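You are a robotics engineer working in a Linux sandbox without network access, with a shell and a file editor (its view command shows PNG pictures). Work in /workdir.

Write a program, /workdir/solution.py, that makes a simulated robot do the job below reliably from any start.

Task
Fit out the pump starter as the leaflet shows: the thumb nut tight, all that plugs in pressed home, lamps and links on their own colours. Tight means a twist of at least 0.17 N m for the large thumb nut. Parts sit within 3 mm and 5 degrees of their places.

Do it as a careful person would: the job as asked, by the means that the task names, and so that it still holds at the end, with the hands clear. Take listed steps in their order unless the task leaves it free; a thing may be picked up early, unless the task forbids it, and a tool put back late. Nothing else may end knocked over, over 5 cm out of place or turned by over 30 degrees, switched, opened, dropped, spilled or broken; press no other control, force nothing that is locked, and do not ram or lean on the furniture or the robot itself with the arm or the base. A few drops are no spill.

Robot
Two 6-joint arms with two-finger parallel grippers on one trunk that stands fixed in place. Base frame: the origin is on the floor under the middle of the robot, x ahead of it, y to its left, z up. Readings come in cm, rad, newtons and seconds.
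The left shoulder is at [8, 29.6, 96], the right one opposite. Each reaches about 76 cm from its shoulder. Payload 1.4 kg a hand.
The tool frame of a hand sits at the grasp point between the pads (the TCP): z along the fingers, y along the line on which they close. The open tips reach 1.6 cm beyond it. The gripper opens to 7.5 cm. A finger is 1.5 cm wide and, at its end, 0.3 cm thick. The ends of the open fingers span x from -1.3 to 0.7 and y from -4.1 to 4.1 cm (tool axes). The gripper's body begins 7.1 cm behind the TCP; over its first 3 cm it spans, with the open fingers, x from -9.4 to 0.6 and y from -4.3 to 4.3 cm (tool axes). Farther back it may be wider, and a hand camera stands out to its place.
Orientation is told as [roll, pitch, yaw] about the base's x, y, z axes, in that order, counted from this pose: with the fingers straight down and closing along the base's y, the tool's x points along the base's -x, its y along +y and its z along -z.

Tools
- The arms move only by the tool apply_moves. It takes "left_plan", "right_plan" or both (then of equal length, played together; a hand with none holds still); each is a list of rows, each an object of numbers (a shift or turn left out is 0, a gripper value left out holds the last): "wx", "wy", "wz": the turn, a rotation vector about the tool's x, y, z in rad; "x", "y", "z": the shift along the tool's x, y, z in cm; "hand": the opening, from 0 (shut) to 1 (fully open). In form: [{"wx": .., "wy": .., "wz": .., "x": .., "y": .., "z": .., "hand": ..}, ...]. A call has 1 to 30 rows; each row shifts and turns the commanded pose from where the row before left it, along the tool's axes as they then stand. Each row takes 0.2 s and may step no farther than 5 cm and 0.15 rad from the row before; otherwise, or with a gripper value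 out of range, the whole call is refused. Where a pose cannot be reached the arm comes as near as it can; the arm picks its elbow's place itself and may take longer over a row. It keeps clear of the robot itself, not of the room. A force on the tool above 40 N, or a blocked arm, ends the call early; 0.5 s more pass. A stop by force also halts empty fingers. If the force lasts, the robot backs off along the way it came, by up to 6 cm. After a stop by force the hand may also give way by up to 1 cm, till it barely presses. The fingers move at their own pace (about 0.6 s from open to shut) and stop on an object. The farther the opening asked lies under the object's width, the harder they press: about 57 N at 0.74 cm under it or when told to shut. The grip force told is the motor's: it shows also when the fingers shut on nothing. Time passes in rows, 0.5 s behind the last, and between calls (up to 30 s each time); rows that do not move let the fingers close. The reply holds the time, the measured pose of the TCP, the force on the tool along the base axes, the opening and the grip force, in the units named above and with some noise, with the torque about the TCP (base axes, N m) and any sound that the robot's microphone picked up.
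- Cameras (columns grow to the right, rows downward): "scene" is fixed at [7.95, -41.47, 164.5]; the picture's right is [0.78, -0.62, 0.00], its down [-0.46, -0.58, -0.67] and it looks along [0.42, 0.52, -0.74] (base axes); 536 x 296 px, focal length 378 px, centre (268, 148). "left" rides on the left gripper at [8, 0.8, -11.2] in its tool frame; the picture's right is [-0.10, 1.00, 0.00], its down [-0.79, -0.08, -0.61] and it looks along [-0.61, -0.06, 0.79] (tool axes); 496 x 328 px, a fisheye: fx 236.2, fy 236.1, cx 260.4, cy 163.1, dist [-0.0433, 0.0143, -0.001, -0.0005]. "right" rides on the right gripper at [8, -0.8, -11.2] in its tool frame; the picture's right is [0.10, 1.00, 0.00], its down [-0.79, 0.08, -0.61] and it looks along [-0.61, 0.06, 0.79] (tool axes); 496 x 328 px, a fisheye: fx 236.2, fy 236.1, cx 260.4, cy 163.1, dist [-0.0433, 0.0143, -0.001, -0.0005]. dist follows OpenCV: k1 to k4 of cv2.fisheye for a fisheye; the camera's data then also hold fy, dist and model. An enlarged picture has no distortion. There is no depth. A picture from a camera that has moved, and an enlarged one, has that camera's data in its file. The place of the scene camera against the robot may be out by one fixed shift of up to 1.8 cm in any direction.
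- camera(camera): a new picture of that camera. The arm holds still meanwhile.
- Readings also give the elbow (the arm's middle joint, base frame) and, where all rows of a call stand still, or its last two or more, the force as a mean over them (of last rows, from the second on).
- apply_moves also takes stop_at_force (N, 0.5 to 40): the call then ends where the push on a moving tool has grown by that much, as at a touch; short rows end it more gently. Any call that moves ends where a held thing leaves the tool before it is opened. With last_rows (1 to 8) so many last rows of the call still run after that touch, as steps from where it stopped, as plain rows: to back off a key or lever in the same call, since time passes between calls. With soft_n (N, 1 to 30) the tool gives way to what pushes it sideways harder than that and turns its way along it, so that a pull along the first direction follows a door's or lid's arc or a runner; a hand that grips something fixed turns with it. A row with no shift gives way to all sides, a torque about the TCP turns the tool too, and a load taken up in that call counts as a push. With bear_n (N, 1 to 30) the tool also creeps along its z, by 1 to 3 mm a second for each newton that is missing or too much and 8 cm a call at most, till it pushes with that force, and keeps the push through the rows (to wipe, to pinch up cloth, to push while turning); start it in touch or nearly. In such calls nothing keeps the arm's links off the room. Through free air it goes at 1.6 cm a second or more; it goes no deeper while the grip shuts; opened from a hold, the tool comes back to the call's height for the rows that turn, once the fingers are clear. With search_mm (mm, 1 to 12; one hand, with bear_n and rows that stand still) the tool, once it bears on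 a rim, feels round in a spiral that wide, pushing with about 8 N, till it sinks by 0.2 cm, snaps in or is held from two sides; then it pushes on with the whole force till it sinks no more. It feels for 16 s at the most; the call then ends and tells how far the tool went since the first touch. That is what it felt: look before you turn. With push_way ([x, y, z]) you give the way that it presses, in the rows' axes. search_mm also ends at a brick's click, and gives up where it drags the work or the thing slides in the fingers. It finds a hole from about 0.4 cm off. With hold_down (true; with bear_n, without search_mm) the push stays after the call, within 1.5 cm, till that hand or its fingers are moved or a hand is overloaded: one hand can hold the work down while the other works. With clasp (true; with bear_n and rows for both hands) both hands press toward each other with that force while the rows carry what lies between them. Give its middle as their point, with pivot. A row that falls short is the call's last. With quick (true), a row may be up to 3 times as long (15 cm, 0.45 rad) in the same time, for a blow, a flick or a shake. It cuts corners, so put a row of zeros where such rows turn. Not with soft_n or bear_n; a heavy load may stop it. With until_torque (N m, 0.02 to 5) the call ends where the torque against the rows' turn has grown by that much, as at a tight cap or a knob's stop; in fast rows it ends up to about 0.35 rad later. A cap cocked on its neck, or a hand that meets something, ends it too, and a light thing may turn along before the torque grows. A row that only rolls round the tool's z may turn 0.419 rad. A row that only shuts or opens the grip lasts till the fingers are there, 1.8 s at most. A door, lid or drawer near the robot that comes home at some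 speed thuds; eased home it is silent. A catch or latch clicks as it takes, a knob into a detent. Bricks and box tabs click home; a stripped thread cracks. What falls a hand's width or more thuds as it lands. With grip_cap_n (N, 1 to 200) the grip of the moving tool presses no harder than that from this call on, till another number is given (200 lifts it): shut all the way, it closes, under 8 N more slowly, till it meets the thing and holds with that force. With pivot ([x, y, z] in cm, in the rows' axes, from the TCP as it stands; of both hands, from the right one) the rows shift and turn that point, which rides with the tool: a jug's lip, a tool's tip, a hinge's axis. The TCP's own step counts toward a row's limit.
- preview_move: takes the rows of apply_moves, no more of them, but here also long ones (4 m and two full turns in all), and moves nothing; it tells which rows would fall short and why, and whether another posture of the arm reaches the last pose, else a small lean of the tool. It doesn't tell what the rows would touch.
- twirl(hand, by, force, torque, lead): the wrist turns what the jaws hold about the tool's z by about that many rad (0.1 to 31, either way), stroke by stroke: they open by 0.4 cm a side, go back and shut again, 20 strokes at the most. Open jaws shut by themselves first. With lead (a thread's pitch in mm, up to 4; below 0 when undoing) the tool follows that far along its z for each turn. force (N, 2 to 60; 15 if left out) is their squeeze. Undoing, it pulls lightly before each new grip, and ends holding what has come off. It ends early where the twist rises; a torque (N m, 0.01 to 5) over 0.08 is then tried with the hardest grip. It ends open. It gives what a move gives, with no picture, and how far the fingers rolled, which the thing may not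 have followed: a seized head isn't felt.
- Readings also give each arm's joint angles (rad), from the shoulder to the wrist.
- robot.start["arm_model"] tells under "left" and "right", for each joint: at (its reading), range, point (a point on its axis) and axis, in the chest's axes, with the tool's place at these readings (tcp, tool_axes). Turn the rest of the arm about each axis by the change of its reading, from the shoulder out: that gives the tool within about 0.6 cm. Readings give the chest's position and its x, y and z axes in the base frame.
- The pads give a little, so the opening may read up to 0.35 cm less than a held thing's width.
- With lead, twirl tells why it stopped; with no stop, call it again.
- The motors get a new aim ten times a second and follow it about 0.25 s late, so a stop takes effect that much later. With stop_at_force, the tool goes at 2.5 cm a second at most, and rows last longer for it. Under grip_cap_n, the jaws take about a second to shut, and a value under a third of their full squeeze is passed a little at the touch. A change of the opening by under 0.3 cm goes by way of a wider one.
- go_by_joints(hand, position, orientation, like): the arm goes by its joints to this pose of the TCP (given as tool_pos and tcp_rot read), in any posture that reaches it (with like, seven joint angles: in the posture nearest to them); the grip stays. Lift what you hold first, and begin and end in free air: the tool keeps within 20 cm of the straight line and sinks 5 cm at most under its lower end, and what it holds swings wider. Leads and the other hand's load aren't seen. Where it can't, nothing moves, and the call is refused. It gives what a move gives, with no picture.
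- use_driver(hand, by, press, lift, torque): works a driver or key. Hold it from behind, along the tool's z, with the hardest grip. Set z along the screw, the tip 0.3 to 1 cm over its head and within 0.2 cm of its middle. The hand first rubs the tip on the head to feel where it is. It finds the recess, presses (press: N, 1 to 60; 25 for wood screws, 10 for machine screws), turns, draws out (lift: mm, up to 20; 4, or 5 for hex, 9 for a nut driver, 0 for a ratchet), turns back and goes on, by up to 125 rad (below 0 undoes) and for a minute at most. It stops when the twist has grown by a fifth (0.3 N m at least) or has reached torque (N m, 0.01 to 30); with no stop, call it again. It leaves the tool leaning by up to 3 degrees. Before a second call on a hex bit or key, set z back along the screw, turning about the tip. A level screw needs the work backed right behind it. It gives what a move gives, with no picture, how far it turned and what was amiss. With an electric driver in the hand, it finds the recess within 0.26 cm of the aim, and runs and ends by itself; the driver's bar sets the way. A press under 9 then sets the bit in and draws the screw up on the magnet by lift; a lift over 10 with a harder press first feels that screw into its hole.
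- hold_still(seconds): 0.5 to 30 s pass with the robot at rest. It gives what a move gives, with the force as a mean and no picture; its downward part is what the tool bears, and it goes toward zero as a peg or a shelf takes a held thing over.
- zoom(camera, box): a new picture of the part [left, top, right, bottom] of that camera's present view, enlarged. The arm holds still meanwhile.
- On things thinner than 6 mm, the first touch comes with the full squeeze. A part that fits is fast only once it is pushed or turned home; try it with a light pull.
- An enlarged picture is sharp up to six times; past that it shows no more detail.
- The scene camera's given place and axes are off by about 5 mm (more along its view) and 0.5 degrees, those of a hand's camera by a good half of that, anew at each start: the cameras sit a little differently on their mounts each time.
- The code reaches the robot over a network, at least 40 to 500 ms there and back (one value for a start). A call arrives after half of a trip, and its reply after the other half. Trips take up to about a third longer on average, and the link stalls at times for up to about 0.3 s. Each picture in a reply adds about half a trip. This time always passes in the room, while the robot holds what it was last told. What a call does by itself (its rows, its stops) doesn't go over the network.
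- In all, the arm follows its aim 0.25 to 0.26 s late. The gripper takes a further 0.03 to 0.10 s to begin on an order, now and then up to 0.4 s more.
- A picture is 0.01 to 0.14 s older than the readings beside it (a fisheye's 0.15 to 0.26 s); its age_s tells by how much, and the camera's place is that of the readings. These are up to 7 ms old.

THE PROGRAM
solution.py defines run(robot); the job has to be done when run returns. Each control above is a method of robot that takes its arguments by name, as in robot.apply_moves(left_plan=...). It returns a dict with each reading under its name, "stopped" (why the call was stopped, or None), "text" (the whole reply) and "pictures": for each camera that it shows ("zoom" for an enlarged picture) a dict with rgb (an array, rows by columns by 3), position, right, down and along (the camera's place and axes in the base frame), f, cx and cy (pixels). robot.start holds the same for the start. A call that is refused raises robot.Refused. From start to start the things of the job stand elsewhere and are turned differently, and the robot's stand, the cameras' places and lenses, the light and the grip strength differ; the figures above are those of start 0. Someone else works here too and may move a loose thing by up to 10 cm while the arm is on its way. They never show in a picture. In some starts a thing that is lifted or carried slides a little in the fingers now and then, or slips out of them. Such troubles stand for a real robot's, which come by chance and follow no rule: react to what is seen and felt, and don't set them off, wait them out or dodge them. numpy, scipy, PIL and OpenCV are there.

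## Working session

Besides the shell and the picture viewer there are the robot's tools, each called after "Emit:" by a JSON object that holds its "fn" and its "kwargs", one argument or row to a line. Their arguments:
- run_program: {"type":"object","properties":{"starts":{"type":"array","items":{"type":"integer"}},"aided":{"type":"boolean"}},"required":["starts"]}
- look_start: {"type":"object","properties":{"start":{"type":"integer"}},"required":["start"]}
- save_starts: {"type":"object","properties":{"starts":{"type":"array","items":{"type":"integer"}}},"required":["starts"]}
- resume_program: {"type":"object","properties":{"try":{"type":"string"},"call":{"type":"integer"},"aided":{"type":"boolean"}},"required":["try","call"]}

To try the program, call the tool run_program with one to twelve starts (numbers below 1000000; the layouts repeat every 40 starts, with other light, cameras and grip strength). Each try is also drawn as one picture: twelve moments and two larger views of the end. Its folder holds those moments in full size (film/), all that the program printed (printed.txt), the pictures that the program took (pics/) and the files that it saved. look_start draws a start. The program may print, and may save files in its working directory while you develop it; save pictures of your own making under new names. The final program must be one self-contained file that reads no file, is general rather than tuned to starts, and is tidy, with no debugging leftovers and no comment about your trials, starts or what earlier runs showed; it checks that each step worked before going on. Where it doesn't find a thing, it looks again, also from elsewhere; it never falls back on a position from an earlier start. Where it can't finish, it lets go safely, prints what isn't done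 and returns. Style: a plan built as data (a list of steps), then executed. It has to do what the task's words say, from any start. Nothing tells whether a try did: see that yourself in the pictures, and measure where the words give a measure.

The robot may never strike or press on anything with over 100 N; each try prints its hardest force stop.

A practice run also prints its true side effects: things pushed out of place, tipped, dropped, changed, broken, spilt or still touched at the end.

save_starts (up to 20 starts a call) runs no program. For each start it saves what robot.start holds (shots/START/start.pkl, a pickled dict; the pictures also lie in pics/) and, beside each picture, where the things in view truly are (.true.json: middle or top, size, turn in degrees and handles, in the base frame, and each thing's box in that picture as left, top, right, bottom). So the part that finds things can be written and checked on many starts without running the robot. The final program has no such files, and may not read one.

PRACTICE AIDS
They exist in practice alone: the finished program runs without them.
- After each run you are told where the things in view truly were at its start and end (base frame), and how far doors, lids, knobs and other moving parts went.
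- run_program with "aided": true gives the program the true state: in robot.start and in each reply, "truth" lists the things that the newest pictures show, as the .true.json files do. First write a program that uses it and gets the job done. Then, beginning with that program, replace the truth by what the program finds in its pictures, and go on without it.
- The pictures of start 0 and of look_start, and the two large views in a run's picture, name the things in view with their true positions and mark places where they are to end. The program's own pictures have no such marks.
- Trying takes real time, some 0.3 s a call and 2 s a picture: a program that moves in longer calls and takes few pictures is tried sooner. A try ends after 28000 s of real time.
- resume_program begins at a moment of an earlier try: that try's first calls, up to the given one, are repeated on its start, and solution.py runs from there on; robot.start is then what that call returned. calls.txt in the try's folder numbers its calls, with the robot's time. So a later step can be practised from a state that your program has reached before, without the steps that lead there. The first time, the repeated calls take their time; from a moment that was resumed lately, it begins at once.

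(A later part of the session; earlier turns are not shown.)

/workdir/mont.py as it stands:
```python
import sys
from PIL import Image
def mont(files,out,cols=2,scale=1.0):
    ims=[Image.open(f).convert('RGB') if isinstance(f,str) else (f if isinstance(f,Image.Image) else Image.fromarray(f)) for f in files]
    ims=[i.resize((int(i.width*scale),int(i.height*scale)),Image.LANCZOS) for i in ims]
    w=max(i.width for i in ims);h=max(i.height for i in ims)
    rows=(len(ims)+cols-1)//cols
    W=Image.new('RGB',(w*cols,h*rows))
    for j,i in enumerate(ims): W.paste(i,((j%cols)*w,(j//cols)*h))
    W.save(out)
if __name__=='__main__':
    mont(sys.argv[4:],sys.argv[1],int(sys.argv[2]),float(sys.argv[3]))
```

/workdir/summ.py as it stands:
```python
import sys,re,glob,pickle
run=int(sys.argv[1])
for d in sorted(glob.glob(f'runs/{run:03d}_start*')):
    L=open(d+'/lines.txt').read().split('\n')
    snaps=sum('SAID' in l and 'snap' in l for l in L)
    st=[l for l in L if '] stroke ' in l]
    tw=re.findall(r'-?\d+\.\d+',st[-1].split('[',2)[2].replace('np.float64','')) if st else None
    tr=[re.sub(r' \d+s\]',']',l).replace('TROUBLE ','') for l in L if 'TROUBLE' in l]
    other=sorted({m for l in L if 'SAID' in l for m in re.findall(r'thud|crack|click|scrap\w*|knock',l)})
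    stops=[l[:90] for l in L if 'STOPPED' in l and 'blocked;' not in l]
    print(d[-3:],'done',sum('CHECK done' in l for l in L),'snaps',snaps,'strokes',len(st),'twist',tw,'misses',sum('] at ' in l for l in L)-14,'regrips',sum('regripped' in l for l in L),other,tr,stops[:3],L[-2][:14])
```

Emit:
{"fn": "run_program", "kwargs": {
  "starts": [344,345,346,347,348,349,350,351]
}}

```text
start 344: the program ran to its end; ended at 2448 s after 1438 calls; force stops 1, the hardest at 40 N; side effects: none; picture: runs/038_start344/film.png
truly, at the start (base frame, cm): start capacitor middle [68.5, 35.7, 77.6], turned -94.0 degrees; run capacitor middle [63.9, 26.9, 77.6], turned -95.0 degrees; capacitor strap middle [73.2, -15.5, 76.0], turned -103.0 degrees; fuse carrier middle [50.9, 37.7, 76.5], turned -75.0 degrees; plug-in relay middle [43.3, 35.7, 76.7], turned -75.0 degrees; fuse carrier middle [52.3, 32.2, 76.5], turned -75.0 degrees; plug-in relay middle [44.7, 30.3, 76.7], turned -75.0 degrees; red pilot lamp middle [50.6, -14.7, 76.3], turned -91.0 degrees; red link plug middle [44.6, -19.2, 76.2], turned -91.0 degrees; yellow pilot lamp middle [50.6, -19.1, 76.3], turned -91.0 degrees; yellow link plug middle [44.7, -10.0, 76.2], turned -91.0 degrees; green pilot lamp middle [50.6, -10.3, 76.3], turned -91.0 degrees; blue link plug middle [44.6, -14.6, 76.2], turned -91.0 degrees; large thumb nut middle [64.8, -8.3, 74.7], turned -109.0 degrees; brown mailer left front ear middle [41.8, -39.5, 74.1], turned to -0.0 degrees (shut 90.0, open 0.0); fuse block middle [48.1, 34.0, 74.7], turned -75.0 degrees
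truly, at the end (base frame, cm): start capacitor middle [65.1, 15.8, 78.8], turned -141.0 degrees; run capacitor middle [65.2, 9.4, 78.8], turned -110.0 degrees; capacitor strap middle [65.1, 12.6, 82.1], turned -89.0 degrees; fuse carrier middle [64.3, -0.6, 77.5], turned -90.0 degrees; plug-in relay middle [58.9, 16.4, 77.7], turned -90.0 degrees; fuse carrier middle [64.2, 3.8, 77.5], turned -90.0 degrees; plug-in relay middle [58.8, 11.2, 77.8], turned -90.0 degrees; red pilot lamp middle [58.3, 6.4, 77.3], turned -58.0 degrees; red link plug middle [54.6, 14.2, 77.2], turned -90.0 degrees; yellow pilot lamp middle [58.3, 2.5, 77.3], turned -52.0 degrees; yellow link plug middle [54.6, 9.0, 77.2], turned -90.0 degrees; green pilot lamp middle [58.3, -1.4, 77.3], turned -79.0 degrees; blue link plug middle [54.6, 3.8, 77.2], turned -90.0 degrees; large thumb nut middle [65.1, 12.6, 83.1], turned -98.0 degrees; brown mailer left front ear middle [41.8, -39.5, 74.1], turned to -0.0 degrees (shut 90.0, open 0.0); fuse block middle [48.1, 34.1, 74.7], turned -75.0 degrees
truly, parts that move: brown mailer left front ear turns from 90 (shut) to 0 (open) degrees: -0 at the start, -0 to -0 on the way, -0 at the end; brown mailer left inner wall turns from 90 (shut) to 0 (open) degrees: 0 at the start, 0 to 0 on the way, 0 at the end
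strap: the fingers did not close on it
strap: the fingers did not close on it
thumb nut: it is not where it was

start 345: the program ran to its end; ended at 1736 s after 719 calls; force stops 0; side effects: none; picture: runs/038_start345/film.png
truly, at the start (base frame, cm): start capacitor middle [72.8, 26.4, 77.6], turned -57.0 degrees; run capacitor middle [64.9, 24.5, 77.6], turned -82.0 degrees; capacitor strap middle [64.8, -13.0, 76.0], turned -91.0 degrees; fuse carrier middle [53.1, 35.4, 76.5], turned -60.0 degrees; plug-in relay middle [46.3, 31.5, 76.7], turned -60.0 degrees; fuse carrier middle [55.9, 30.6, 76.5], turned -60.0 degrees; plug-in relay middle [49.2, 26.6, 76.7], turned -60.0 degrees; red pilot lamp middle [48.5, -13.1, 76.3], turned -93.0 degrees; red link plug middle [42.2, -17.3, 76.2], turned -93.0 degrees; yellow pilot lamp middle [48.2, -17.5, 76.3], turned -93.0 degrees; yellow link plug middle [42.7, -8.2, 76.2], turned -93.0 degrees; green pilot lamp middle [48.7, -8.7, 76.3], turned -93.0 degrees; blue link plug middle [42.5, -12.8, 76.2], turned -93.0 degrees; large thumb nut middle [69.9, -4.4, 74.7], turned -105.0 degrees; brown mailer left front ear middle [41.8, -39.5, 74.1], turned to -0.0 degrees (shut 90.0, open 0.0); brown mailer front wall middle [41.7, -51.0, 74.1], turned to 0.0 degrees (shut 90.0, open 0.0)
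truly, at the end (base frame, cm): start capacitor middle [65.1, 15.8, 78.8], turned -113.0 degrees; run capacitor middle [65.1, 9.4, 78.8], turned -109.0 degrees; capacitor strap middle [40.2, 21.3, 75.1], turned 177.0 degrees; fuse carrier middle [53.1, 35.4, 76.5], turned -60.0 degrees; plug-in relay middle [46.3, 31.5, 76.7], turned -60.0 degrees; fuse carrier middle [55.9, 30.6, 76.5], turned -60.0 degrees; plug-in relay middle [49.2, 26.6, 76.7], turned -60.0 degrees; red pilot lamp middle [48.5, -13.1, 76.3], turned -93.0 degrees; red link plug middle [42.2, -17.3, 76.2], turned -93.0 degrees; yellow pilot lamp middle [48.2, -17.5, 76.3], turned -93.0 degrees; yellow link plug middle [42.7, -8.2, 76.2], turned -93.0 degrees; green pilot lamp middle [48.7, -8.7, 76.3], turned -93.0 degrees; blue link plug middle [42.5, -12.8, 76.2], turned -93.0 degrees; large thumb nut middle [69.9, -4.4, 74.7], turned -105.0 degrees; brown mailer left front ear middle [41.8, -39.5, 74.1], turned to -0.0 degrees (shut 90.0, open 0.0); fuse block middle [51.4, 31.2, 74.7], turned -60.0 degrees
truly, parts that move: brown mailer left front ear turns from 90 (shut) to 0 (open) degrees: -0 at the start, -0 to -0 on the way, -0 at the end; brown mailer front wall turns from 90 (shut) to 0 (open) degrees: 0 at the start, 0 to 0 on the way, 0 at the end; brown mailer left inner wall turns from 90 (shut) to 0 (open) degrees: 0 at the start, 0 to 0 on the way, 0 at the end
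strap: it has slipped from its hold
strap: the fingers did not close on it
strap: the fingers did not close on it
strap: the fingers did not close on it
strap: the fingers did not close on it
strap: it is not where it was
strap: the fingers did not close on it
strap: the fingers did not close on it
strap: the fingers did not close on it
strap: no grasp leads to its place
strap: no grasp leads to its place
strap: no grasp leads to its place
Giving up (the strap could not be fitted). Not done: strap, thumb nut, strap rest, first fuse carrier, second fuse carrier, first relay, second relay, green lamp, yellow lamp, red lamp, blue link, yellow link, red link

start 346: the program ran to its end; ended at 1669 s after 1284 calls; force stops 0; side effects: none; picture: runs/038_start346/film.png
truly, at the start (base frame, cm): start capacitor middle [63.6, 34.9, 77.6], turned -83.0 degrees; run capacitor middle [62.7, 28.7, 77.6], turned -92.0 degrees; capacitor strap middle [65.0, -11.6, 76.0], turned -98.0 degrees; fuse carrier middle [52.6, 36.0, 76.5], turned -80.0 degrees; plug-in relay middle [44.9, 34.7, 76.7], turned -80.0 degrees; fuse carrier middle [53.6, 30.5, 76.5], turned -80.0 degrees; plug-in relay middle [45.9, 29.1, 76.7], turned -80.0 degrees; red pilot lamp middle [47.3, -4.3, 76.3], turned -95.0 degrees; red link plug middle [40.9, -8.4, 76.2], turned -95.0 degrees; yellow pilot lamp middle [46.9, -8.7, 76.3], turned -95.0 degrees; yellow link plug middle [41.7, 0.8, 76.2], turned -95.0 degrees; green pilot lamp middle [47.6, 0.1, 76.3], turned -95.0 degrees; blue link plug middle [41.3, -3.8, 76.2], turned -95.0 degrees; large thumb nut middle [54.7, -7.4, 74.7], turned -98.0 degrees; brown mailer left front ear middle [41.8, -39.5, 74.1], turned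 to -0.0 degrees (shut 90.0, open 0.0); fuse block middle [49.5, 32.6, 74.7], turned -80.0 degrees
truly, at the end (base frame, cm): start capacitor middle [65.1, 15.8, 78.8], turned -153.0 degrees; run capacitor middle [65.1, 9.4, 78.8], turned -141.0 degrees; capacitor strap middle [65.1, 12.6, 82.1], turned -88.0 degrees; fuse carrier middle [64.3, -0.6, 77.5], turned -90.0 degrees; plug-in relay middle [58.9, 16.4, 77.7], turned -90.0 degrees; fuse carrier middle [64.3, 3.8, 77.5], turned -90.0 degrees; plug-in relay middle [58.8, 11.2, 77.8], turned -90.0 degrees; red pilot lamp middle [58.3, 6.4, 77.3], turned -70.0 degrees; red link plug middle [54.6, 14.2, 77.2], turned -90.0 degrees; yellow pilot lamp middle [58.3, 2.5, 77.3], turned -67.0 degrees; yellow link plug middle [54.6, 9.0, 77.2], turned -90.0 degrees; green pilot lamp middle [58.3, -1.4, 77.3], turned -111.0 degrees; blue link plug middle [54.6, 3.8, 77.2], turned -90.0 degrees; large thumb nut middle [65.1, 12.6, 83.1], turned -71.0 degrees; brown mailer left front ear middle [41.8, -39.5, 74.1], turned to -0.0 degrees (shut 90.0, open 0.0); brown mailer left inner wall middle [50.5, -31.6, 74.1], turned to 0.0 degrees (shut 90.0, open 0.0)
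truly, parts that move: brown mailer left front ear turns from 90 (shut) to 0 (open) degrees: -0 at the start, -0 to -0 on the way, -0 at the end; brown mailer left inner wall turns from 90 (shut) to 0 (open) degrees: 0 at the start, 0 to 0 on the way, 0 at the end

start 347: the program ran to its end; ended at 1828 s after 1401 calls; force stops 0; side effects: none; picture: runs/038_start347/film.png
truly, at the start (base frame, cm): start capacitor middle [64.3, 38.4, 77.6], turned -85.0 degrees; run capacitor middle [71.1, 17.0, 77.6], turned -87.0 degrees; capacitor strap middle [70.0, -14.4, 76.0], turned -108.0 degrees; fuse carrier middle [50.0, 26.8, 76.5], turned -103.0 degrees; plug-in relay middle [42.4, 28.5, 76.7], turned -103.0 degrees; fuse carrier middle [48.8, 21.3, 76.5], turned -103.0 degrees; plug-in relay middle [41.2, 23.1, 76.7], turned -103.0 degrees; red pilot lamp middle [47.8, -6.5, 76.3], turned -55.0 degrees; red link plug middle [45.6, -13.7, 76.2], turned -55.0 degrees; yellow pilot lamp middle [50.4, -10.1, 76.3], turned -55.0 degrees; yellow link plug middle [40.3, -6.2, 76.2], turned -55.0 degrees; green pilot lamp middle [45.3, -2.9, 76.3], turned -55.0 degrees; blue link plug middle [43.0, -9.9, 76.2], turned -55.0 degrees; large thumb nut middle [57.2, -15.1, 74.7], turned -87.0 degrees; brown mailer left front ear middle [41.8, -39.5, 74.1], turned to -0.0 degrees (shut 90.0, open 0.0); fuse block middle [45.9, 24.9, 74.7], turned -103.0 degrees
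truly, at the end (base frame, cm): start capacitor middle [65.0, 15.8, 78.8], turned -158.0 degrees; run capacitor middle [65.1, 9.4, 78.8], turned -57.0 degrees; capacitor strap middle [65.1, 12.6, 82.1], turned -88.0 degrees; fuse carrier middle [64.3, -0.6, 77.5], turned -90.0 degrees; plug-in relay middle [58.9, 16.4, 77.7], turned -90.0 degrees; fuse carrier middle [64.2, 3.8, 77.5], turned -90.0 degrees; plug-in relay middle [58.9, 11.2, 77.7], turned -90.0 degrees; red pilot lamp middle [58.3, 6.4, 77.3], turned -20.0 degrees; red link plug middle [54.6, 14.2, 77.2], turned -90.0 degrees; yellow pilot lamp middle [58.3, 2.5, 77.3], turned -49.0 degrees; yellow link plug middle [54.6, 9.0, 77.2], turned -90.0 degrees; green pilot lamp middle [58.3, -1.4, 77.3], turned -41.0 degrees; blue link plug middle [54.6, 3.8, 77.2], turned -90.0 degrees; large thumb nut middle [65.1, 12.6, 83.1], turned -75.0 degrees; brown mailer left front ear middle [41.8, -39.5, 74.1], turned to -0.0 degrees (shut 90.0, open 0.0); fuse block middle [46.1, 24.8, 74.7], turned -103.0 degrees
truly, parts that move: brown mailer left front ear turns from 90 (shut) to 0 (open) degrees: -0 at the start, -0 to -0 on the way, -0 at the end; brown mailer left inner wall turns from 90 (shut) to 0 (open) degrees: 0 at the start, 0 to 0 on the way, 0 at the end
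thumb nut: the fingers do not get round it

start 348: the program ran to its end; ended at 1667 s after 1309 calls; force stops 0; side effects: none; picture: runs/038_start348/film.png
truly, at the start (base frame, cm): start capacitor middle [73.4, 32.7, 77.6], turned -84.0 degrees; run capacitor middle [53.4, 21.6, 77.6], turned -68.0 degrees; capacitor strap middle [67.0, -14.9, 76.0], turned -94.0 degrees; fuse carrier middle [54.4, 35.2, 76.5], turned -87.0 degrees; plug-in relay middle [46.6, 34.8, 76.7], turned -87.0 degrees; fuse carrier middle [54.7, 29.6, 76.5], turned -87.0 degrees; plug-in relay middle [46.9, 29.2, 76.7], turned -87.0 degrees; red pilot lamp middle [49.2, -9.9, 76.3], turned -60.0 degrees; red link plug middle [46.3, -16.9, 76.2], turned -60.0 degrees; yellow pilot lamp middle [51.4, -13.8, 76.3], turned -60.0 degrees; yellow link plug middle [41.7, -8.9, 76.2], turned -60.0 degrees; green pilot lamp middle [47.0, -6.1, 76.3], turned -60.0 degrees; blue link plug middle [44.0, -12.9, 76.2], turned -60.0 degrees; large thumb nut middle [60.4, -12.4, 74.7], turned -76.0 degrees; brown mailer left front ear middle [41.8, -39.5, 74.1], turned to -0.0 degrees (shut 90.0, open 0.0); brown mailer front wall middle [41.7, -51.0, 74.1], turned to 0.0 degrees (shut 90.0, open 0.0)
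truly, at the end (base frame, cm): start capacitor middle [65.0, 15.8, 78.8], turned -134.0 degrees; run capacitor middle [65.1, 9.4, 78.8], turned -81.0 degrees; capacitor strap middle [65.1, 12.6, 82.1], turned -88.0 degrees; fuse carrier middle [64.3, -0.6, 77.5], turned -90.0 degrees; plug-in relay middle [58.9, 16.4, 77.7], turned -90.0 degrees; fuse carrier middle [64.4, 3.8, 77.6], turned -90.0 degrees; plug-in relay middle [58.9, 11.2, 77.7], turned -90.0 degrees; red pilot lamp middle [58.3, 6.4, 77.3], turned -39.0 degrees; red link plug middle [54.6, 14.2, 77.2], turned -90.0 degrees; yellow pilot lamp middle [58.3, 2.5, 77.3], turned -90.0 degrees; yellow link plug middle [54.6, 9.0, 77.2], turned -90.0 degrees; green pilot lamp middle [58.3, -1.4, 77.3], turned -41.0 degrees; blue link plug middle [54.6, 3.8, 77.2], turned -90.0 degrees; large thumb nut middle [65.1, 12.6, 83.1], turned -49.0 degrees; brown mailer left front ear middle [41.8, -39.5, 74.1], turned to -0.0 degrees (shut 90.0, open 0.0); fuse block middle [50.9, 32.2, 74.7], turned -87.0 degrees
truly, parts that move: brown mailer left front ear turns from 90 (shut) to 0 (open) degrees: -0 at the start, -0 to -0 on the way, -0 at the end; brown mailer front wall turns from 90 (shut) to 0 (open) degrees: 0 at the start, 0 to 0 on the way, 0 at the end; brown mailer left inner wall turns from 90 (shut) to 0 (open) degrees: 0 at the start, 0 to 0 on the way, 0 at the end

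start 349: the program ran to its end; ended at 2607 s after 1822 calls; force stops 1, the hardest at 40 N; side effects: none; picture: runs/038_start349/film.png
truly, at the start (base frame, cm): start capacitor middle [72.1, 28.7, 77.6], turned -96.0 degrees; run capacitor middle [65.8, 26.7, 77.6], turned -71.0 degrees; capacitor strap middle [67.1, -10.9, 76.0], turned -93.0 degrees; fuse carrier middle [54.8, 33.1, 76.5], turned -73.0 degrees; plug-in relay middle [47.4, 30.8, 76.7], turned -73.0 degrees; fuse carrier middle [56.5, 27.7, 76.5], turned -73.0 degrees; plug-in relay middle [49.0, 25.4, 76.7], turned -73.0 degrees; red pilot lamp middle [48.3, -9.8, 76.3], turned -65.0 degrees; red link plug middle [44.9, -16.6, 76.2], turned -65.0 degrees; yellow pilot lamp middle [50.2, -13.8, 76.3], turned -65.0 degrees; yellow link plug middle [40.9, -8.3, 76.2], turned -65.0 degrees; green pilot lamp middle [46.4, -5.9, 76.3], turned -65.0 degrees; blue link plug middle [42.9, -12.4, 76.2], turned -65.0 degrees; large thumb nut middle [70.3, -2.5, 74.7], turned -91.0 degrees; lamp block middle [45.6, -11.1, 74.7], turned -65.0 degrees; fuse block middle [52.2, 29.3, 74.7], turned -73.0 degrees
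truly, at the end (base frame, cm): start capacitor middle [65.1, 15.8, 78.8], turned -143.0 degrees; run capacitor middle [65.1, 9.4, 78.8], turned -50.0 degrees; capacitor strap middle [65.1, 12.6, 82.1], turned -88.0 degrees; fuse carrier middle [64.3, -0.6, 77.5], turned -90.0 degrees; plug-in relay middle [58.9, 16.4, 77.7], turned -90.0 degrees; fuse carrier middle [64.3, 3.8, 77.5], turned -90.0 degrees; plug-in relay middle [58.9, 11.2, 77.7], turned -90.0 degrees; red pilot lamp middle [58.3, 6.4, 77.3], turned -30.0 degrees; red link plug middle [54.6, 14.2, 77.2], turned -90.0 degrees; yellow pilot lamp middle [58.3, 2.5, 77.3], turned -91.0 degrees; yellow link plug middle [54.6, 8.9, 77.2], turned -90.0 degrees; green pilot lamp middle [58.3, -1.4, 77.3], turned -40.0 degrees; blue link plug middle [54.6, 3.8, 77.2], turned -90.0 degrees; large thumb nut middle [65.1, 12.6, 83.1], turned -126.0 degrees; brown mailer left front ear middle [41.8, -39.5, 74.1], turned to -0.0 degrees (shut 90.0, open 0.0); brown mailer left inner wall middle [50.5, -31.6, 74.1], turned to 0.0 degrees (shut 90.0, open 0.0)
truly, parts that move: brown mailer left front ear turns from 90 (shut) to 0 (open) degrees: -0 at the start, -0 to -0 on the way, -0 at the end; brown mailer left inner wall turns from 90 (shut) to 0 (open) degrees: 0 at the start, 0 to 0 on the way, 0 at the end
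thumb nut: no grasp leads to its place
thumb nut: no grasp leads to its place
thumb nut: no grasp leads to its place
thumb nut: no grasp leads to its place

start 350: the program ran to its end; ended at 1740 s after 1351 calls; force stops 0; side effects: none; picture: runs/038_start350/film.png
truly, at the start (base frame, cm): start capacitor middle [65.7, 35.8, 77.6], turned -115.0 degrees; run capacitor middle [67.4, 23.6, 77.6], turned -97.0 degrees; capacitor strap middle [69.3, -13.7, 76.0], turned -90.0 degrees; fuse carrier middle [52.5, 34.6, 76.5], turned -102.0 degrees; plug-in relay middle [44.8, 36.3, 76.7], turned -102.0 degrees; fuse carrier middle [51.3, 29.2, 76.5], turned -102.0 degrees; plug-in relay middle [43.7, 30.8, 76.7], turned -102.0 degrees; red pilot lamp middle [50.8, -7.6, 76.3], turned -63.0 degrees; red link plug middle [47.5, -14.4, 76.2], turned -63.0 degrees; yellow pilot lamp middle [52.8, -11.5, 76.3], turned -63.0 degrees; yellow link plug middle [43.3, -6.2, 76.2], turned -63.0 degrees; green pilot lamp middle [48.8, -3.6, 76.3], turned -63.0 degrees; blue link plug middle [45.4, -10.3, 76.2], turned -63.0 degrees; large thumb nut middle [62.2, -7.0, 74.7], turned -86.0 degrees; brown mailer left front ear middle [41.8, -39.5, 74.1], turned to -0.0 degrees (shut 90.0, open 0.0); fuse block middle [48.4, 32.6, 74.7], turned -102.0 degrees
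truly, at the end (base frame, cm): start capacitor middle [65.1, 15.8, 78.8], turned -155.0 degrees; run capacitor middle [65.1, 9.4, 78.8], turned -161.0 degrees; capacitor strap middle [65.1, 12.6, 82.1], turned -89.0 degrees; fuse carrier middle [64.2, -0.5, 77.6], turned -90.0 degrees; plug-in relay middle [58.9, 16.4, 77.7], turned -90.0 degrees; fuse carrier middle [64.3, 3.8, 77.5], turned -90.0 degrees; plug-in relay middle [58.8, 11.2, 77.7], turned -90.0 degrees; red pilot lamp middle [58.2, 6.5, 77.4], turned -29.0 degrees; red link plug middle [54.6, 14.2, 77.2], turned -90.0 degrees; yellow pilot lamp middle [58.3, 2.5, 77.3], turned -89.0 degrees; yellow link plug middle [54.6, 9.0, 77.2], turned -90.0 degrees; green pilot lamp middle [58.3, -1.4, 77.3], turned -79.0 degrees; blue link plug middle [54.6, 3.8, 77.2], turned -90.0 degrees; large thumb nut middle [65.1, 12.6, 83.1], turned -84.0 degrees; brown mailer left front ear middle [41.8, -39.5, 74.1], turned to -0.0 degrees (shut 90.0, open 0.0); fuse block middle [48.5, 32.7, 74.7], turned -102.0 degrees
truly, parts that move: brown mailer left front ear turns from 90 (shut) to 0 (open) degrees: -0 at the start, -0 to -0 on the way, -0 at the end; brown mailer left inner wall turns from 90 (shut) to 0 (open) degrees: 0 at the start, 0 to 0 on the way, 0 at the end
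strap: the fingers do not get round it

start 351: the program ran to its end; ended at 1733 s after 1281 calls; force stops 0; side effects: none; picture: runs/038_start351/film.png
truly, at the start (base frame, cm): start capacitor middle [70.1, 33.8, 77.6], turned -102.0 degrees; run capacitor middle [65.4, 26.9, 77.6], turned -83.0 degrees; capacitor strap middle [66.5, -12.8, 76.0], turned -78.0 degrees; fuse carrier middle [52.8, 32.4, 76.5], turned -82.0 degrees; plug-in relay middle [45.1, 31.3, 76.7], turned -82.0 degrees; fuse carrier middle [53.6, 26.9, 76.5], turned -82.0 degrees; plug-in relay middle [45.9, 25.7, 76.7], turned -82.0 degrees; red pilot lamp middle [51.4, -10.7, 76.3], turned -80.0 degrees; red link plug middle [46.3, -16.3, 76.2], turned -80.0 degrees; yellow pilot lamp middle [52.1, -15.1, 76.3], turned -80.0 degrees; yellow link plug middle [44.6, -7.3, 76.2], turned -80.0 degrees; green pilot lamp middle [50.6, -6.4, 76.3], turned -80.0 degrees; blue link plug middle [45.4, -11.8, 76.2], turned -80.0 degrees; large thumb nut middle [59.3, -16.8, 74.7], turned -87.0 degrees; brown mailer left front ear middle [41.8, -39.5, 74.1], turned to -0.0 degrees (shut 90.0, open 0.0); brown mailer front wall middle [41.7, -51.0, 74.1], turned to 0.0 degrees (shut 90.0, open 0.0)
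truly, at the end (base frame, cm): start capacitor middle [65.1, 15.8, 78.8], turned -162.0 degrees; run capacitor middle [65.1, 9.4, 78.8], turned 150.0 degrees; capacitor strap middle [65.1, 12.6, 82.1], turned -89.0 degrees; fuse carrier middle [64.3, -0.6, 77.5], turned -90.0 degrees; plug-in relay middle [58.9, 16.4, 77.7], turned -90.0 degrees; fuse carrier middle [64.3, 3.8, 77.5], turned -90.0 degrees; plug-in relay middle [58.9, 11.2, 77.7], turned -90.0 degrees; red pilot lamp middle [58.3, 6.4, 77.3], turned -60.0 degrees; red link plug middle [54.6, 14.2, 77.2], turned -90.0 degrees; yellow pilot lamp middle [58.3, 2.5, 77.3], turned -50.0 degrees; yellow link plug middle [54.6, 9.0, 77.2], turned -90.0 degrees; green pilot lamp middle [58.3, -1.4, 77.3], turned -80.0 degrees; blue link plug middle [54.6, 3.8, 77.2], turned -90.0 degrees; large thumb nut middle [65.1, 12.6, 83.1], turned -22.0 degrees; brown mailer left front ear middle [41.8, -39.5, 74.1], turned to -0.0 degrees (shut 90.0, open 0.0); fuse block middle [49.7, 29.1, 74.7], turned -81.0 degrees
truly, parts that move: brown mailer left front ear turns from 90 (shut) to 0 (open) degrees: -0 at the start, -0 to -0 on the way, -0 at the end; brown mailer front wall turns from 90 (shut) to 0 (open) degrees: 0 at the start, 0 to 0 on the way, 0 at the end; brown mailer left inner wall turns from 90 (shut) to 0 (open) degrees: 0 at the start, 0 to 0 on the way, 0 at the end
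```

```bash
cd /workdir; python summ.py 38 | cut -c1-150; W=150 ./L 38 345 'taking|TROUBLE|closed|identified|settled|placing|slide|STOPP|CHECK (held|laid)' | awk -F'[][]' '$2>=150' | head -100
```

```text
344 done 16 snaps 10 strokes 26 twist ['0.46', '0.52', '0.46'] misses 2 regrips 0 [] ['[265] strap the fingers did not close on it', '[349] strap the 
345 done 3 snaps 0 strokes 0 twist None misses -12 regrips 0 [] ['[365] strap it has slipped from its hold', '[414] strap the fingers did not close on
346 done 16 snaps 10 strokes 25 twist ['0.52', '0.51', '0.38'] misses 2 regrips 0 [] [] [] [1283 1563s] p
347 done 16 snaps 10 strokes 27 twist ['0.2', '0.5', '0.46'] misses 1 regrips 0 [] ['[658] thumb nut the fingers do not get round it'] [] [1400 1667s]
348 done 16 snaps 10 strokes 26 twist ['0.38', '0.43', '0.55'] misses 1 regrips 0 [] [] [] [1308 1587s] p
349 done 16 snaps 10 strokes 25 twist ['0.31', '0.36', '0.62'] misses 0 regrips 0 [] ['[432] thumb nut no grasp leads to its place', '[544] thumb nut 
350 done 16 snaps 10 strokes 26 twist ['0.42', '0.67', '0.39'] misses 2 regrips 0 [] ['[308] strap the fingers do not get round it'] [] [1350 1586s] p
351 done 16 snaps 10 strokes 24 twist ['0.14', '0.38', '0.39'] misses 1 regrips 0 [] [] [] [1280 1591s] p
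[156] identified run capacitor .989 [46.8 11.5 75.5] [-.7 -.71 .]
[156] CHECK laid 156
[156] taking run capacitor 9.856 left 10 1.0 [42.737 7.469 75.922 -2.793 -1.195 -.545]
[161] taking run capacitor 9.885 left 10 1.0 [42.746 7.419 75.922 -2.789 -1.203 -.545]
[172] settled [-.059 .024 -.104 . .007 -.002]
[173] closed 3.34 3.5 60.0 [-.05 -.034 -.018 .001 -.003 -.003]
[180] CHECK held 180
[180] placing True 3.969 10
[207] taking start capacitor 2.426 left 1 1.0 [72.459 28.358 79.046 -.186 2.175 .097]
[211] taking start capacitor 2.455 left 1 1.0 [72.573 28.711 79.046 -.183 2.176 .095]
[221] settled [.047 -.029 -.043 -.001 . -.004]
[222] closed 3.88 3.98 60.3 [-.009 -.02 -.019 .001 . -.]
[230] CHECK held 230
[230] placing True 1.296 1
[266] taking strap rest 11.17 right 54 1.0 [63.944 -11.191 76.428 -.044 2.53 .014]
[271] taking strap rest 11.221 right 54 1.0 [64.184 -11.428 76.428 -.066 2.53 .021]
[283] settled [-.003 .025 .086 -. -.004 -.002]
[284] closed 4.04 4.22 59.5 [-.02 .029 -.033 .002 .002 .003]
[292] CHECK held 292
[292] placing True 8.614 54
[314] identified strap rest 1.087 [44.6 7.3 73.8] [. . 1.]
[314] taking strap 8.072 left 10 1.0 [44.017 6.985 76.695 -1.623 2.339 -.519]
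[319] taking strap 8.049 left 10 1.0 [44.01 6.976 76.695 -1.622 2.34 -.519]
[338] settled [.215 -.085 .107 -.002 -.009 -.001]
[339] closed 2.12 2.247 59.8 [-.014 .09 -.08 .001 .002 .002]
[347] CHECK held 347
[347] placing True 3.695 10
[365] TROUBLE strap it has slipped from its hold
[376] identified strap .706 [79.5 20.1 74.1] [.36 -.01 .93]
[377] identified strap .831 [65.4 18.5 81.4] [.3 .22 .93]
[378] identified strap .687 [77.8 12.3 75.8] [.43 .89 .14]
[379] identified strap .248 [44.6 8. 75.4] [.12 .06 .99]
[380] identified strap .878 [64.1 18.8 81.3] [.36 .38 .85]
[385] identified strap .819 [66.5 16.3 82.3] [-.48 -.02 -.88]
[385] taking strap 107.418 left 32 .1 [63.538 18.999 84.017 .542 2.297 -.665]
[390] identified strap .942 [67.7 11.4 80.8] [.5 .03 .87]
[390] taking strap 107.19 right 32 .1 [65.351 8.046 82.581 -.545 1.949 .875]
[396] identified strap .848 [67.5 11. 80.1] [-.42 -.02 -.91]
[396] taking strap 109.519 right 32 .1 [65.131 7.453 81.186 -.711 1.997 .894]
[413] settled [.03 .022 -.066 -.003 .005 -.002]
[414] closed .01 2.2 42.7 [-.03 .017 .01 . -. -.]
[414] TROUBLE strap the fingers did not close on it
[423] identified strap .971 [68. 11.8 81.2] [.55 .02 .84]
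[423] taking strap 107.415 left 32 .1 [67.558 12.728 82.519 .454 2.208 -.733]
[428] identified strap .997 [68.2 11.8 81.7] [-.55 -.02 -.84]
[428] taking strap 107.306 left 32 .1 [67.414 12.722 82.519 .446 2.209 -.729]
[443] settled [-.007 -.033 -.098 -.001 .003 -.001]
[444] closed .0 2.2 46.1 [.115 -.078 .222 -.004 -.005 .001]
[444] TROUBLE strap the fingers did not close on it
[452] identified strap .97 [68.4 12. 81.2] [.55 .02 .84]
[452] taking strap 109.344 left 32 .1 [67.961 13.168 82.315 .523 2.064 -.92]
[457] identified strap .832 [67.1 11.9 81.2] [.55 .03 .84]
[457] taking strap 109.026 right 32 .1 [64.962 8.393 82.943 -.505 1.914 .955]
[464] identified strap .877 [66.9 9.9 80.1] [-.4 -.03 -.92]
[464] taking strap 109.96 right 32 .1 [63.896 7.376 81.258 -.498 1.983 .642]
[475] settled [.022 -.011 .071 -.001 -.007 -.001]
[476] closed .0 2.2 41.4 [.057 .026 -.102 .001 . .002]
[476] TROUBLE strap the fingers did not close on it
[485] identified strap .966 [67.4 10. 81.5] [.54 .02 .84]
[485] taking strap 110.783 left 32 .1 [66.771 10.667 82.991 .316 2.343 -.477]
[490] identified strap 1.019 [67.9 9.9 81.5] [.54 .02 .84]
[490] taking strap 108.119 left 32 .1 [67.568 11.17 82.515 .597 2.003 -1.024]
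[495] identified strap .922 [66.4 10. 81.4] [.35 -.06 .93]
[495] taking strap 19.349 left 12 .1 [63.032 11.07 83.849 .332 2.529 -.153]
[500] identified strap .941 [66.9 9.9 82.5] [.54 .02 .84]
[500] taking strap 103.53 left 32 .1 [66.492 10.651 83.222 .954 1.921 -.589]
[505] identified strap .73 [67. 9.9 82.5] [.54 .06 .84]
[517] settled [-.025 -.059 -.031 -.002 .002 -.005]
[518] closed .02 2.247 46.0 [.01 -.001 -.001 . . -.002]
[518] TROUBLE strap the fingers did not close on it
[525] identified strap .757 [79.4 -8. 75.1] [.96 -.02 .3]
[526] identified strap .845 [79.5 -9.2 75.1] [.96 .04 .29]
[527] identified strap .863 [79.7 -8.3 75.2] [-.83 -.04 -.55]
[528] identified strap .296 [42.5 7.5 74.8] [-.17 .01 .99]
[529] identified strap .916 [66.5 15.3 83.5] [.59 .02 .81]
[547] identified strap .886 [67.1 15.4 83.5] [.59 .02 .81]
[547] taking strap 103.082 left 32 .1 [66.597 16.756 84.174 .53 1.97 -1.089]
[552] identified strap .838 [68.2 11. 83.6] [.84 .54 -.01]
[552] taking strap 17.351 left 12 1.0 [67.021 11.294 84.264 -1.039 1.624 -.578]
[557] identified strap .834 [67.8 11.3 81.7] [-.49 -.02 -.87]
[557] taking strap 109.251 left 32 .1 [67.193 12.452 82.356 .636 2.063 -.931]
[562] identified strap .807 [67.1 11. 81.3] [.57 .1 .82]
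[562] taking strap 108.019 left 32 .1 [63.725 10.502 84.209 -.179 2.267 .061]
[567] identified strap .818 [66.5 10.1 81.3] [.57 .06 .82]
[567] taking strap 106.651 left 32 .1 [63.307 11.408 84.118 .132 2.328 -.352]
[572] TROUBLE strap it is not where it was
[579] identified strap 1.01 [68.2 10.9 81.3] [.58 .02 .82]
[579] taking strap 107.555 left 32 .1 [67.534 11.164 82.846 .097 2.351 -.201]
[584] identified strap .982 [68.6 10.9 81.3] [.58 .02 .82]
[584] taking strap 106.612 left 32 .1 [67.991 11.389 82.803 .215 2.328 -.388]
[603] settled [-.007 .007 -.068 . .003 .002]
[604] closed .0 2.2 46.1 [.031 .03 .129 -.001 -.002 -.003]
[604] TROUBLE strap the fingers did not close on it
[612] identified strap .749 [69.8 11.1 81.9] [-.6 -.02 -.8]
[612] taking strap 106.982 left 32 .1 [68.793 12.28 82.252 .584 1.975 -.877]
[617] identified strap .907 [69. 10.8 81.2] [-.51 -.02 -.86]
[617] taking strap 111.323 left 32 .1 [68.249 11.691 81.888 .468 2.167 -.714]
[628] settled [.09 .036 .011 -.001 .004 .]
[629] closed .0 2.2 46.2 [.084 -.08 -.133 .001 -.006 .004]
[629] TROUBLE strap the fingers did not close on it
```

```bash
cd /workdir && for d in runs/03[78]_*; do echo $d $(stat -c %y $d/solution.py | cut -c12-19) $(stat -c %y $d/lines.txt | cut -c12-19) $(stat -c %y $d/film.png | cut -c12-19) $(ls -tr $d/fit_* | head -1 | xargs stat -c %y | cut -c12-19); done; uptime; df -h /workdir | tail -1; ps aux --sort=-%cpu | head -5 | cut -c1-150
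```

```text
runs/037_start336 09:25:32 09:53:07 00:00:00 09:26:14
runs/037_start337 09:25:29 09:57:18 00:00:00 09:26:10
runs/037_start338 09:25:11 09:55:04 00:00:00 09:25:40
runs/037_start339 09:25:31 09:55:15 00:00:00 09:26:10
runs/037_start340 09:25:13 10:05:33 00:00:00 09:25:41
runs/037_start341 09:25:33 10:06:43 00:00:00 09:26:12
runs/037_start342 09:25:13 09:57:18 00:00:00 09:25:43
runs/037_start343 09:25:14 09:56:38 00:00:00 09:25:44
runs/038_start344 10:31:33 11:04:43 00:00:00 10:32:31
runs/038_start345 10:31:53 12:12:38 00:00:00 10:33:01
runs/038_start346 10:31:32 10:57:38 00:00:00 10:32:22
runs/038_start347 10:31:53 10:59:43 00:00:00 10:33:01
runs/038_start348 10:31:33 10:58:01 00:00:00 10:32:12
runs/038_start349 10:31:33 11:11:36 00:00:00 10:32:18
runs/038_start350 10:31:52 10:58:21 00:00:00 10:32:58
runs/038_start351 10:31:52 10:58:27 00:00:00 10:33:01
 12:14:16 up 18:48,  0 users,  load average: 0.48, 0.74, 0.88
/dev/vda        252G   12G   70G  15% /
USER       PID %CPU %MEM    VSZ   RSS TTY      STAT START   TIME COMMAND
agent    16444  3.4  0.0   5988  3232 ?        S    12:14   0:00 bash /dev/fd/3
root         1  0.4  0.3  67892 15244 ?        S<Ll Dec22   5:35 /process_api --firecracker-init --addr 0.0.0.0:2024 --max-ws-buffer-size 32768 --bloc
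root     15661  0.3  0.0      0     0 ?        I    10:27   0:25 [kdamond.0]
```

```bash
cd /workdir && W=150 ./L 38 345 '.' | awk -F'[][]' '$2>=338 && $2<=385' | grep -vE "SAID|astray" | head -50; cd runs/038_start345; ls | grep -E "fit_0(3[4-9]|4[0-5])" | tr '\n' ' '
```

```text
[338] settled [.215 -.085 .107 -.002 -.009 -.001]
[339] closed 2.12 2.247 59.8 [-.014 .09 -.08 .001 .002 .002]
[345] lifted [-.147 .138 2.776 .002 .006 .002]
[347] grip strap .91 254 False [.021 -.26 .05 -.002 -. -.]
[347] CHECK held 347
[347] placing True 3.695 10
[347] path left 3 1.15
[350] track left board .91 270 [.142 .003 .114 .004 -.005 .003]
[350] grip strap .8 93 False [-.005 . -.001 -.002 -.001 .]
[354] track left board .92 258 [.037 .093 .008 .002 -.004 .003]
[355] grip strap .8 211 True [-.074 -.002 .091 -.013 -.03 .]
[360] lined up [-.048 .011 -.042 -.001 -.002 -.004]
[365] lowered [-.145 .022 1.291 .001 .011 -.005]
[365] 
[365] TROUBLE strap it has slipped from its hold
[365] CHECK trouble 365
[367] path left 1 .77
[375] track left board .94 184 [.153 .06 -.107 . -.002 -.002]
[375] track left fuse block .86 134 [.049 .158 .048 . -. -.]
[375] track left strap rest .83 35 [.006 .082 .082 -.007 -.007 -.013]
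[376] identified strap .706 [79.5 20.1 74.1] [.36 -.01 .93]
[377] identified strap .831 [65.4 18.5 81.4] [.3 .22 .93]
[378] identified strap .687 [77.8 12.3 75.8] [.43 .89 .14]
[379] identified strap .248 [44.6 8. 75.4] [.12 .06 .99]
[380] identified strap .878 [64.1 18.8 81.3] [.36 .38 .85]
[380] path left 1 .68
[384] track left board .71 188 [.027 -.08 -.042 -.004 -.009 -.003]
[385] identified strap .819 [66.5 16.3 82.3] [-.48 -.02 -.88]
[385] taking strap 107.418 left 32 .1 [63.538 18.999 84.017 .542 2.297 -.665]
[385] path left 1 .22
fit_0347_grip.jpg fit_0350_board.jpg fit_0350_grip.jpg fit_0354_board.jpg fit_0355_grip.jpg fit_0375_board.jpg fit_0375_fuse_block.jpg fit_0375_strap_rest.jpg fit_0376_astray.jpg fit_0377_astray.jpg fit_0378_astray.jpg fit_0379_astray.jpg fit_0380_astray.jpg fit_0384_board.jpg fit_0385_astray.jpg fit_0389_board.jpg fit_0390_astray.jpg fit_0395_board.jpg fit_0396_astray.jpg fit_0401_board.jpg fit_0405_board.jpg fit_0422_board.jpg fit_0423_astray.jpg fit_0427_board.jpg fit_0428_astray.jpg fit_0433_board.jpg fit_0437_board.jpg fit_0451_board.jpg fit_0451_thumb_nut.jpg fit_0452_astray.jpg fit_0456_board.jpg fit_0457_astray.jpg 
```

```bash
cd /workdir/runs/038_start345 && python ../../mont.py ../../v/a.png 4 0.8 fit_0354_board.jpg fit_0355_grip.jpg fit_0375_board.jpg fit_0380_astray.jpg fit_0385_astray.jpg fit_0390_astray.jpg fit_0396_astray.jpg fit_0405_board.jpg fit_0423_astray.jpg fit_0428_astray.jpg fit_0452_astray.jpg fit_0457_astray.jpg; cd /workdir; W=150 ./L 38 345 'taking|TROUBLE|closed|identified|settled|placing|slide|STOPP|CHECK (held|laid)' | awk -F'[][]' '$2>=630' | head -40
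```

```text
[637] identified strap .875 [69.6 10.9 80.7] [.51 .01 .86]
[637] taking strap 110.465 left 32 .1 [68.722 10.958 82.148 -.012 2.281 -.008]
[642] identified strap .934 [68.4 10.2 80.7] [.51 .01 .86]
[642] taking strap 113.333 left 32 .1 [67.709 10.216 82.243 -.004 2.369 -.011]
[660] settled [-.01 .099 .034 . .002 -.001]
[661] closed .0 2.2 45.4 [.489 .053 .417 .009 -.027 .009]
[661] TROUBLE strap the fingers did not close on it
[668] identified strap .761 [79.6 -8.8 74.7] [.84 .04 .55]
[669] identified strap .697 [79.6 -9.2 75.] [.96 -.01 .29]
[670] identified strap .589 [40.9 21.2 73.8] [. . 1.]
[671] identified strap .281 [41.9 7.5 76.3] [.21 .27 -.94]
[672] identified strap .944 [66.8 15.2 84.] [-.57 -.03 -.82]
[690] identified strap .853 [67.2 15.6 83.5] [.57 .02 .82]
[690] taking strap 103.243 left 32 .1 [66.498 16.786 84.308 .464 2.012 -.939]
[695] identified strap .833 [68.1 10.3 83.8] [-.85 -.53 .03]
[695] taking strap 16.035 right 12 1.0 [67.131 9.818 84.102 1.406 1.432 .969]
[701] identified strap .525 [69.9 11.6 84.1] [.4 .92 -.04]
[701] taking strap 13.425 left 12 1.0 [68.79 10.815 84.697 -1.463 1.301 -.268]
[707] identified strap .136 [72.3 9.8 83.5] [.57 .81 .15]
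[708] identified strap .853 [78.6 17. 74.7] [.75 .03 .66]
[708] TROUBLE strap no grasp leads to its place
[710] TROUBLE strap no grasp leads to its place
[714] TROUBLE strap no grasp leads to its place
```

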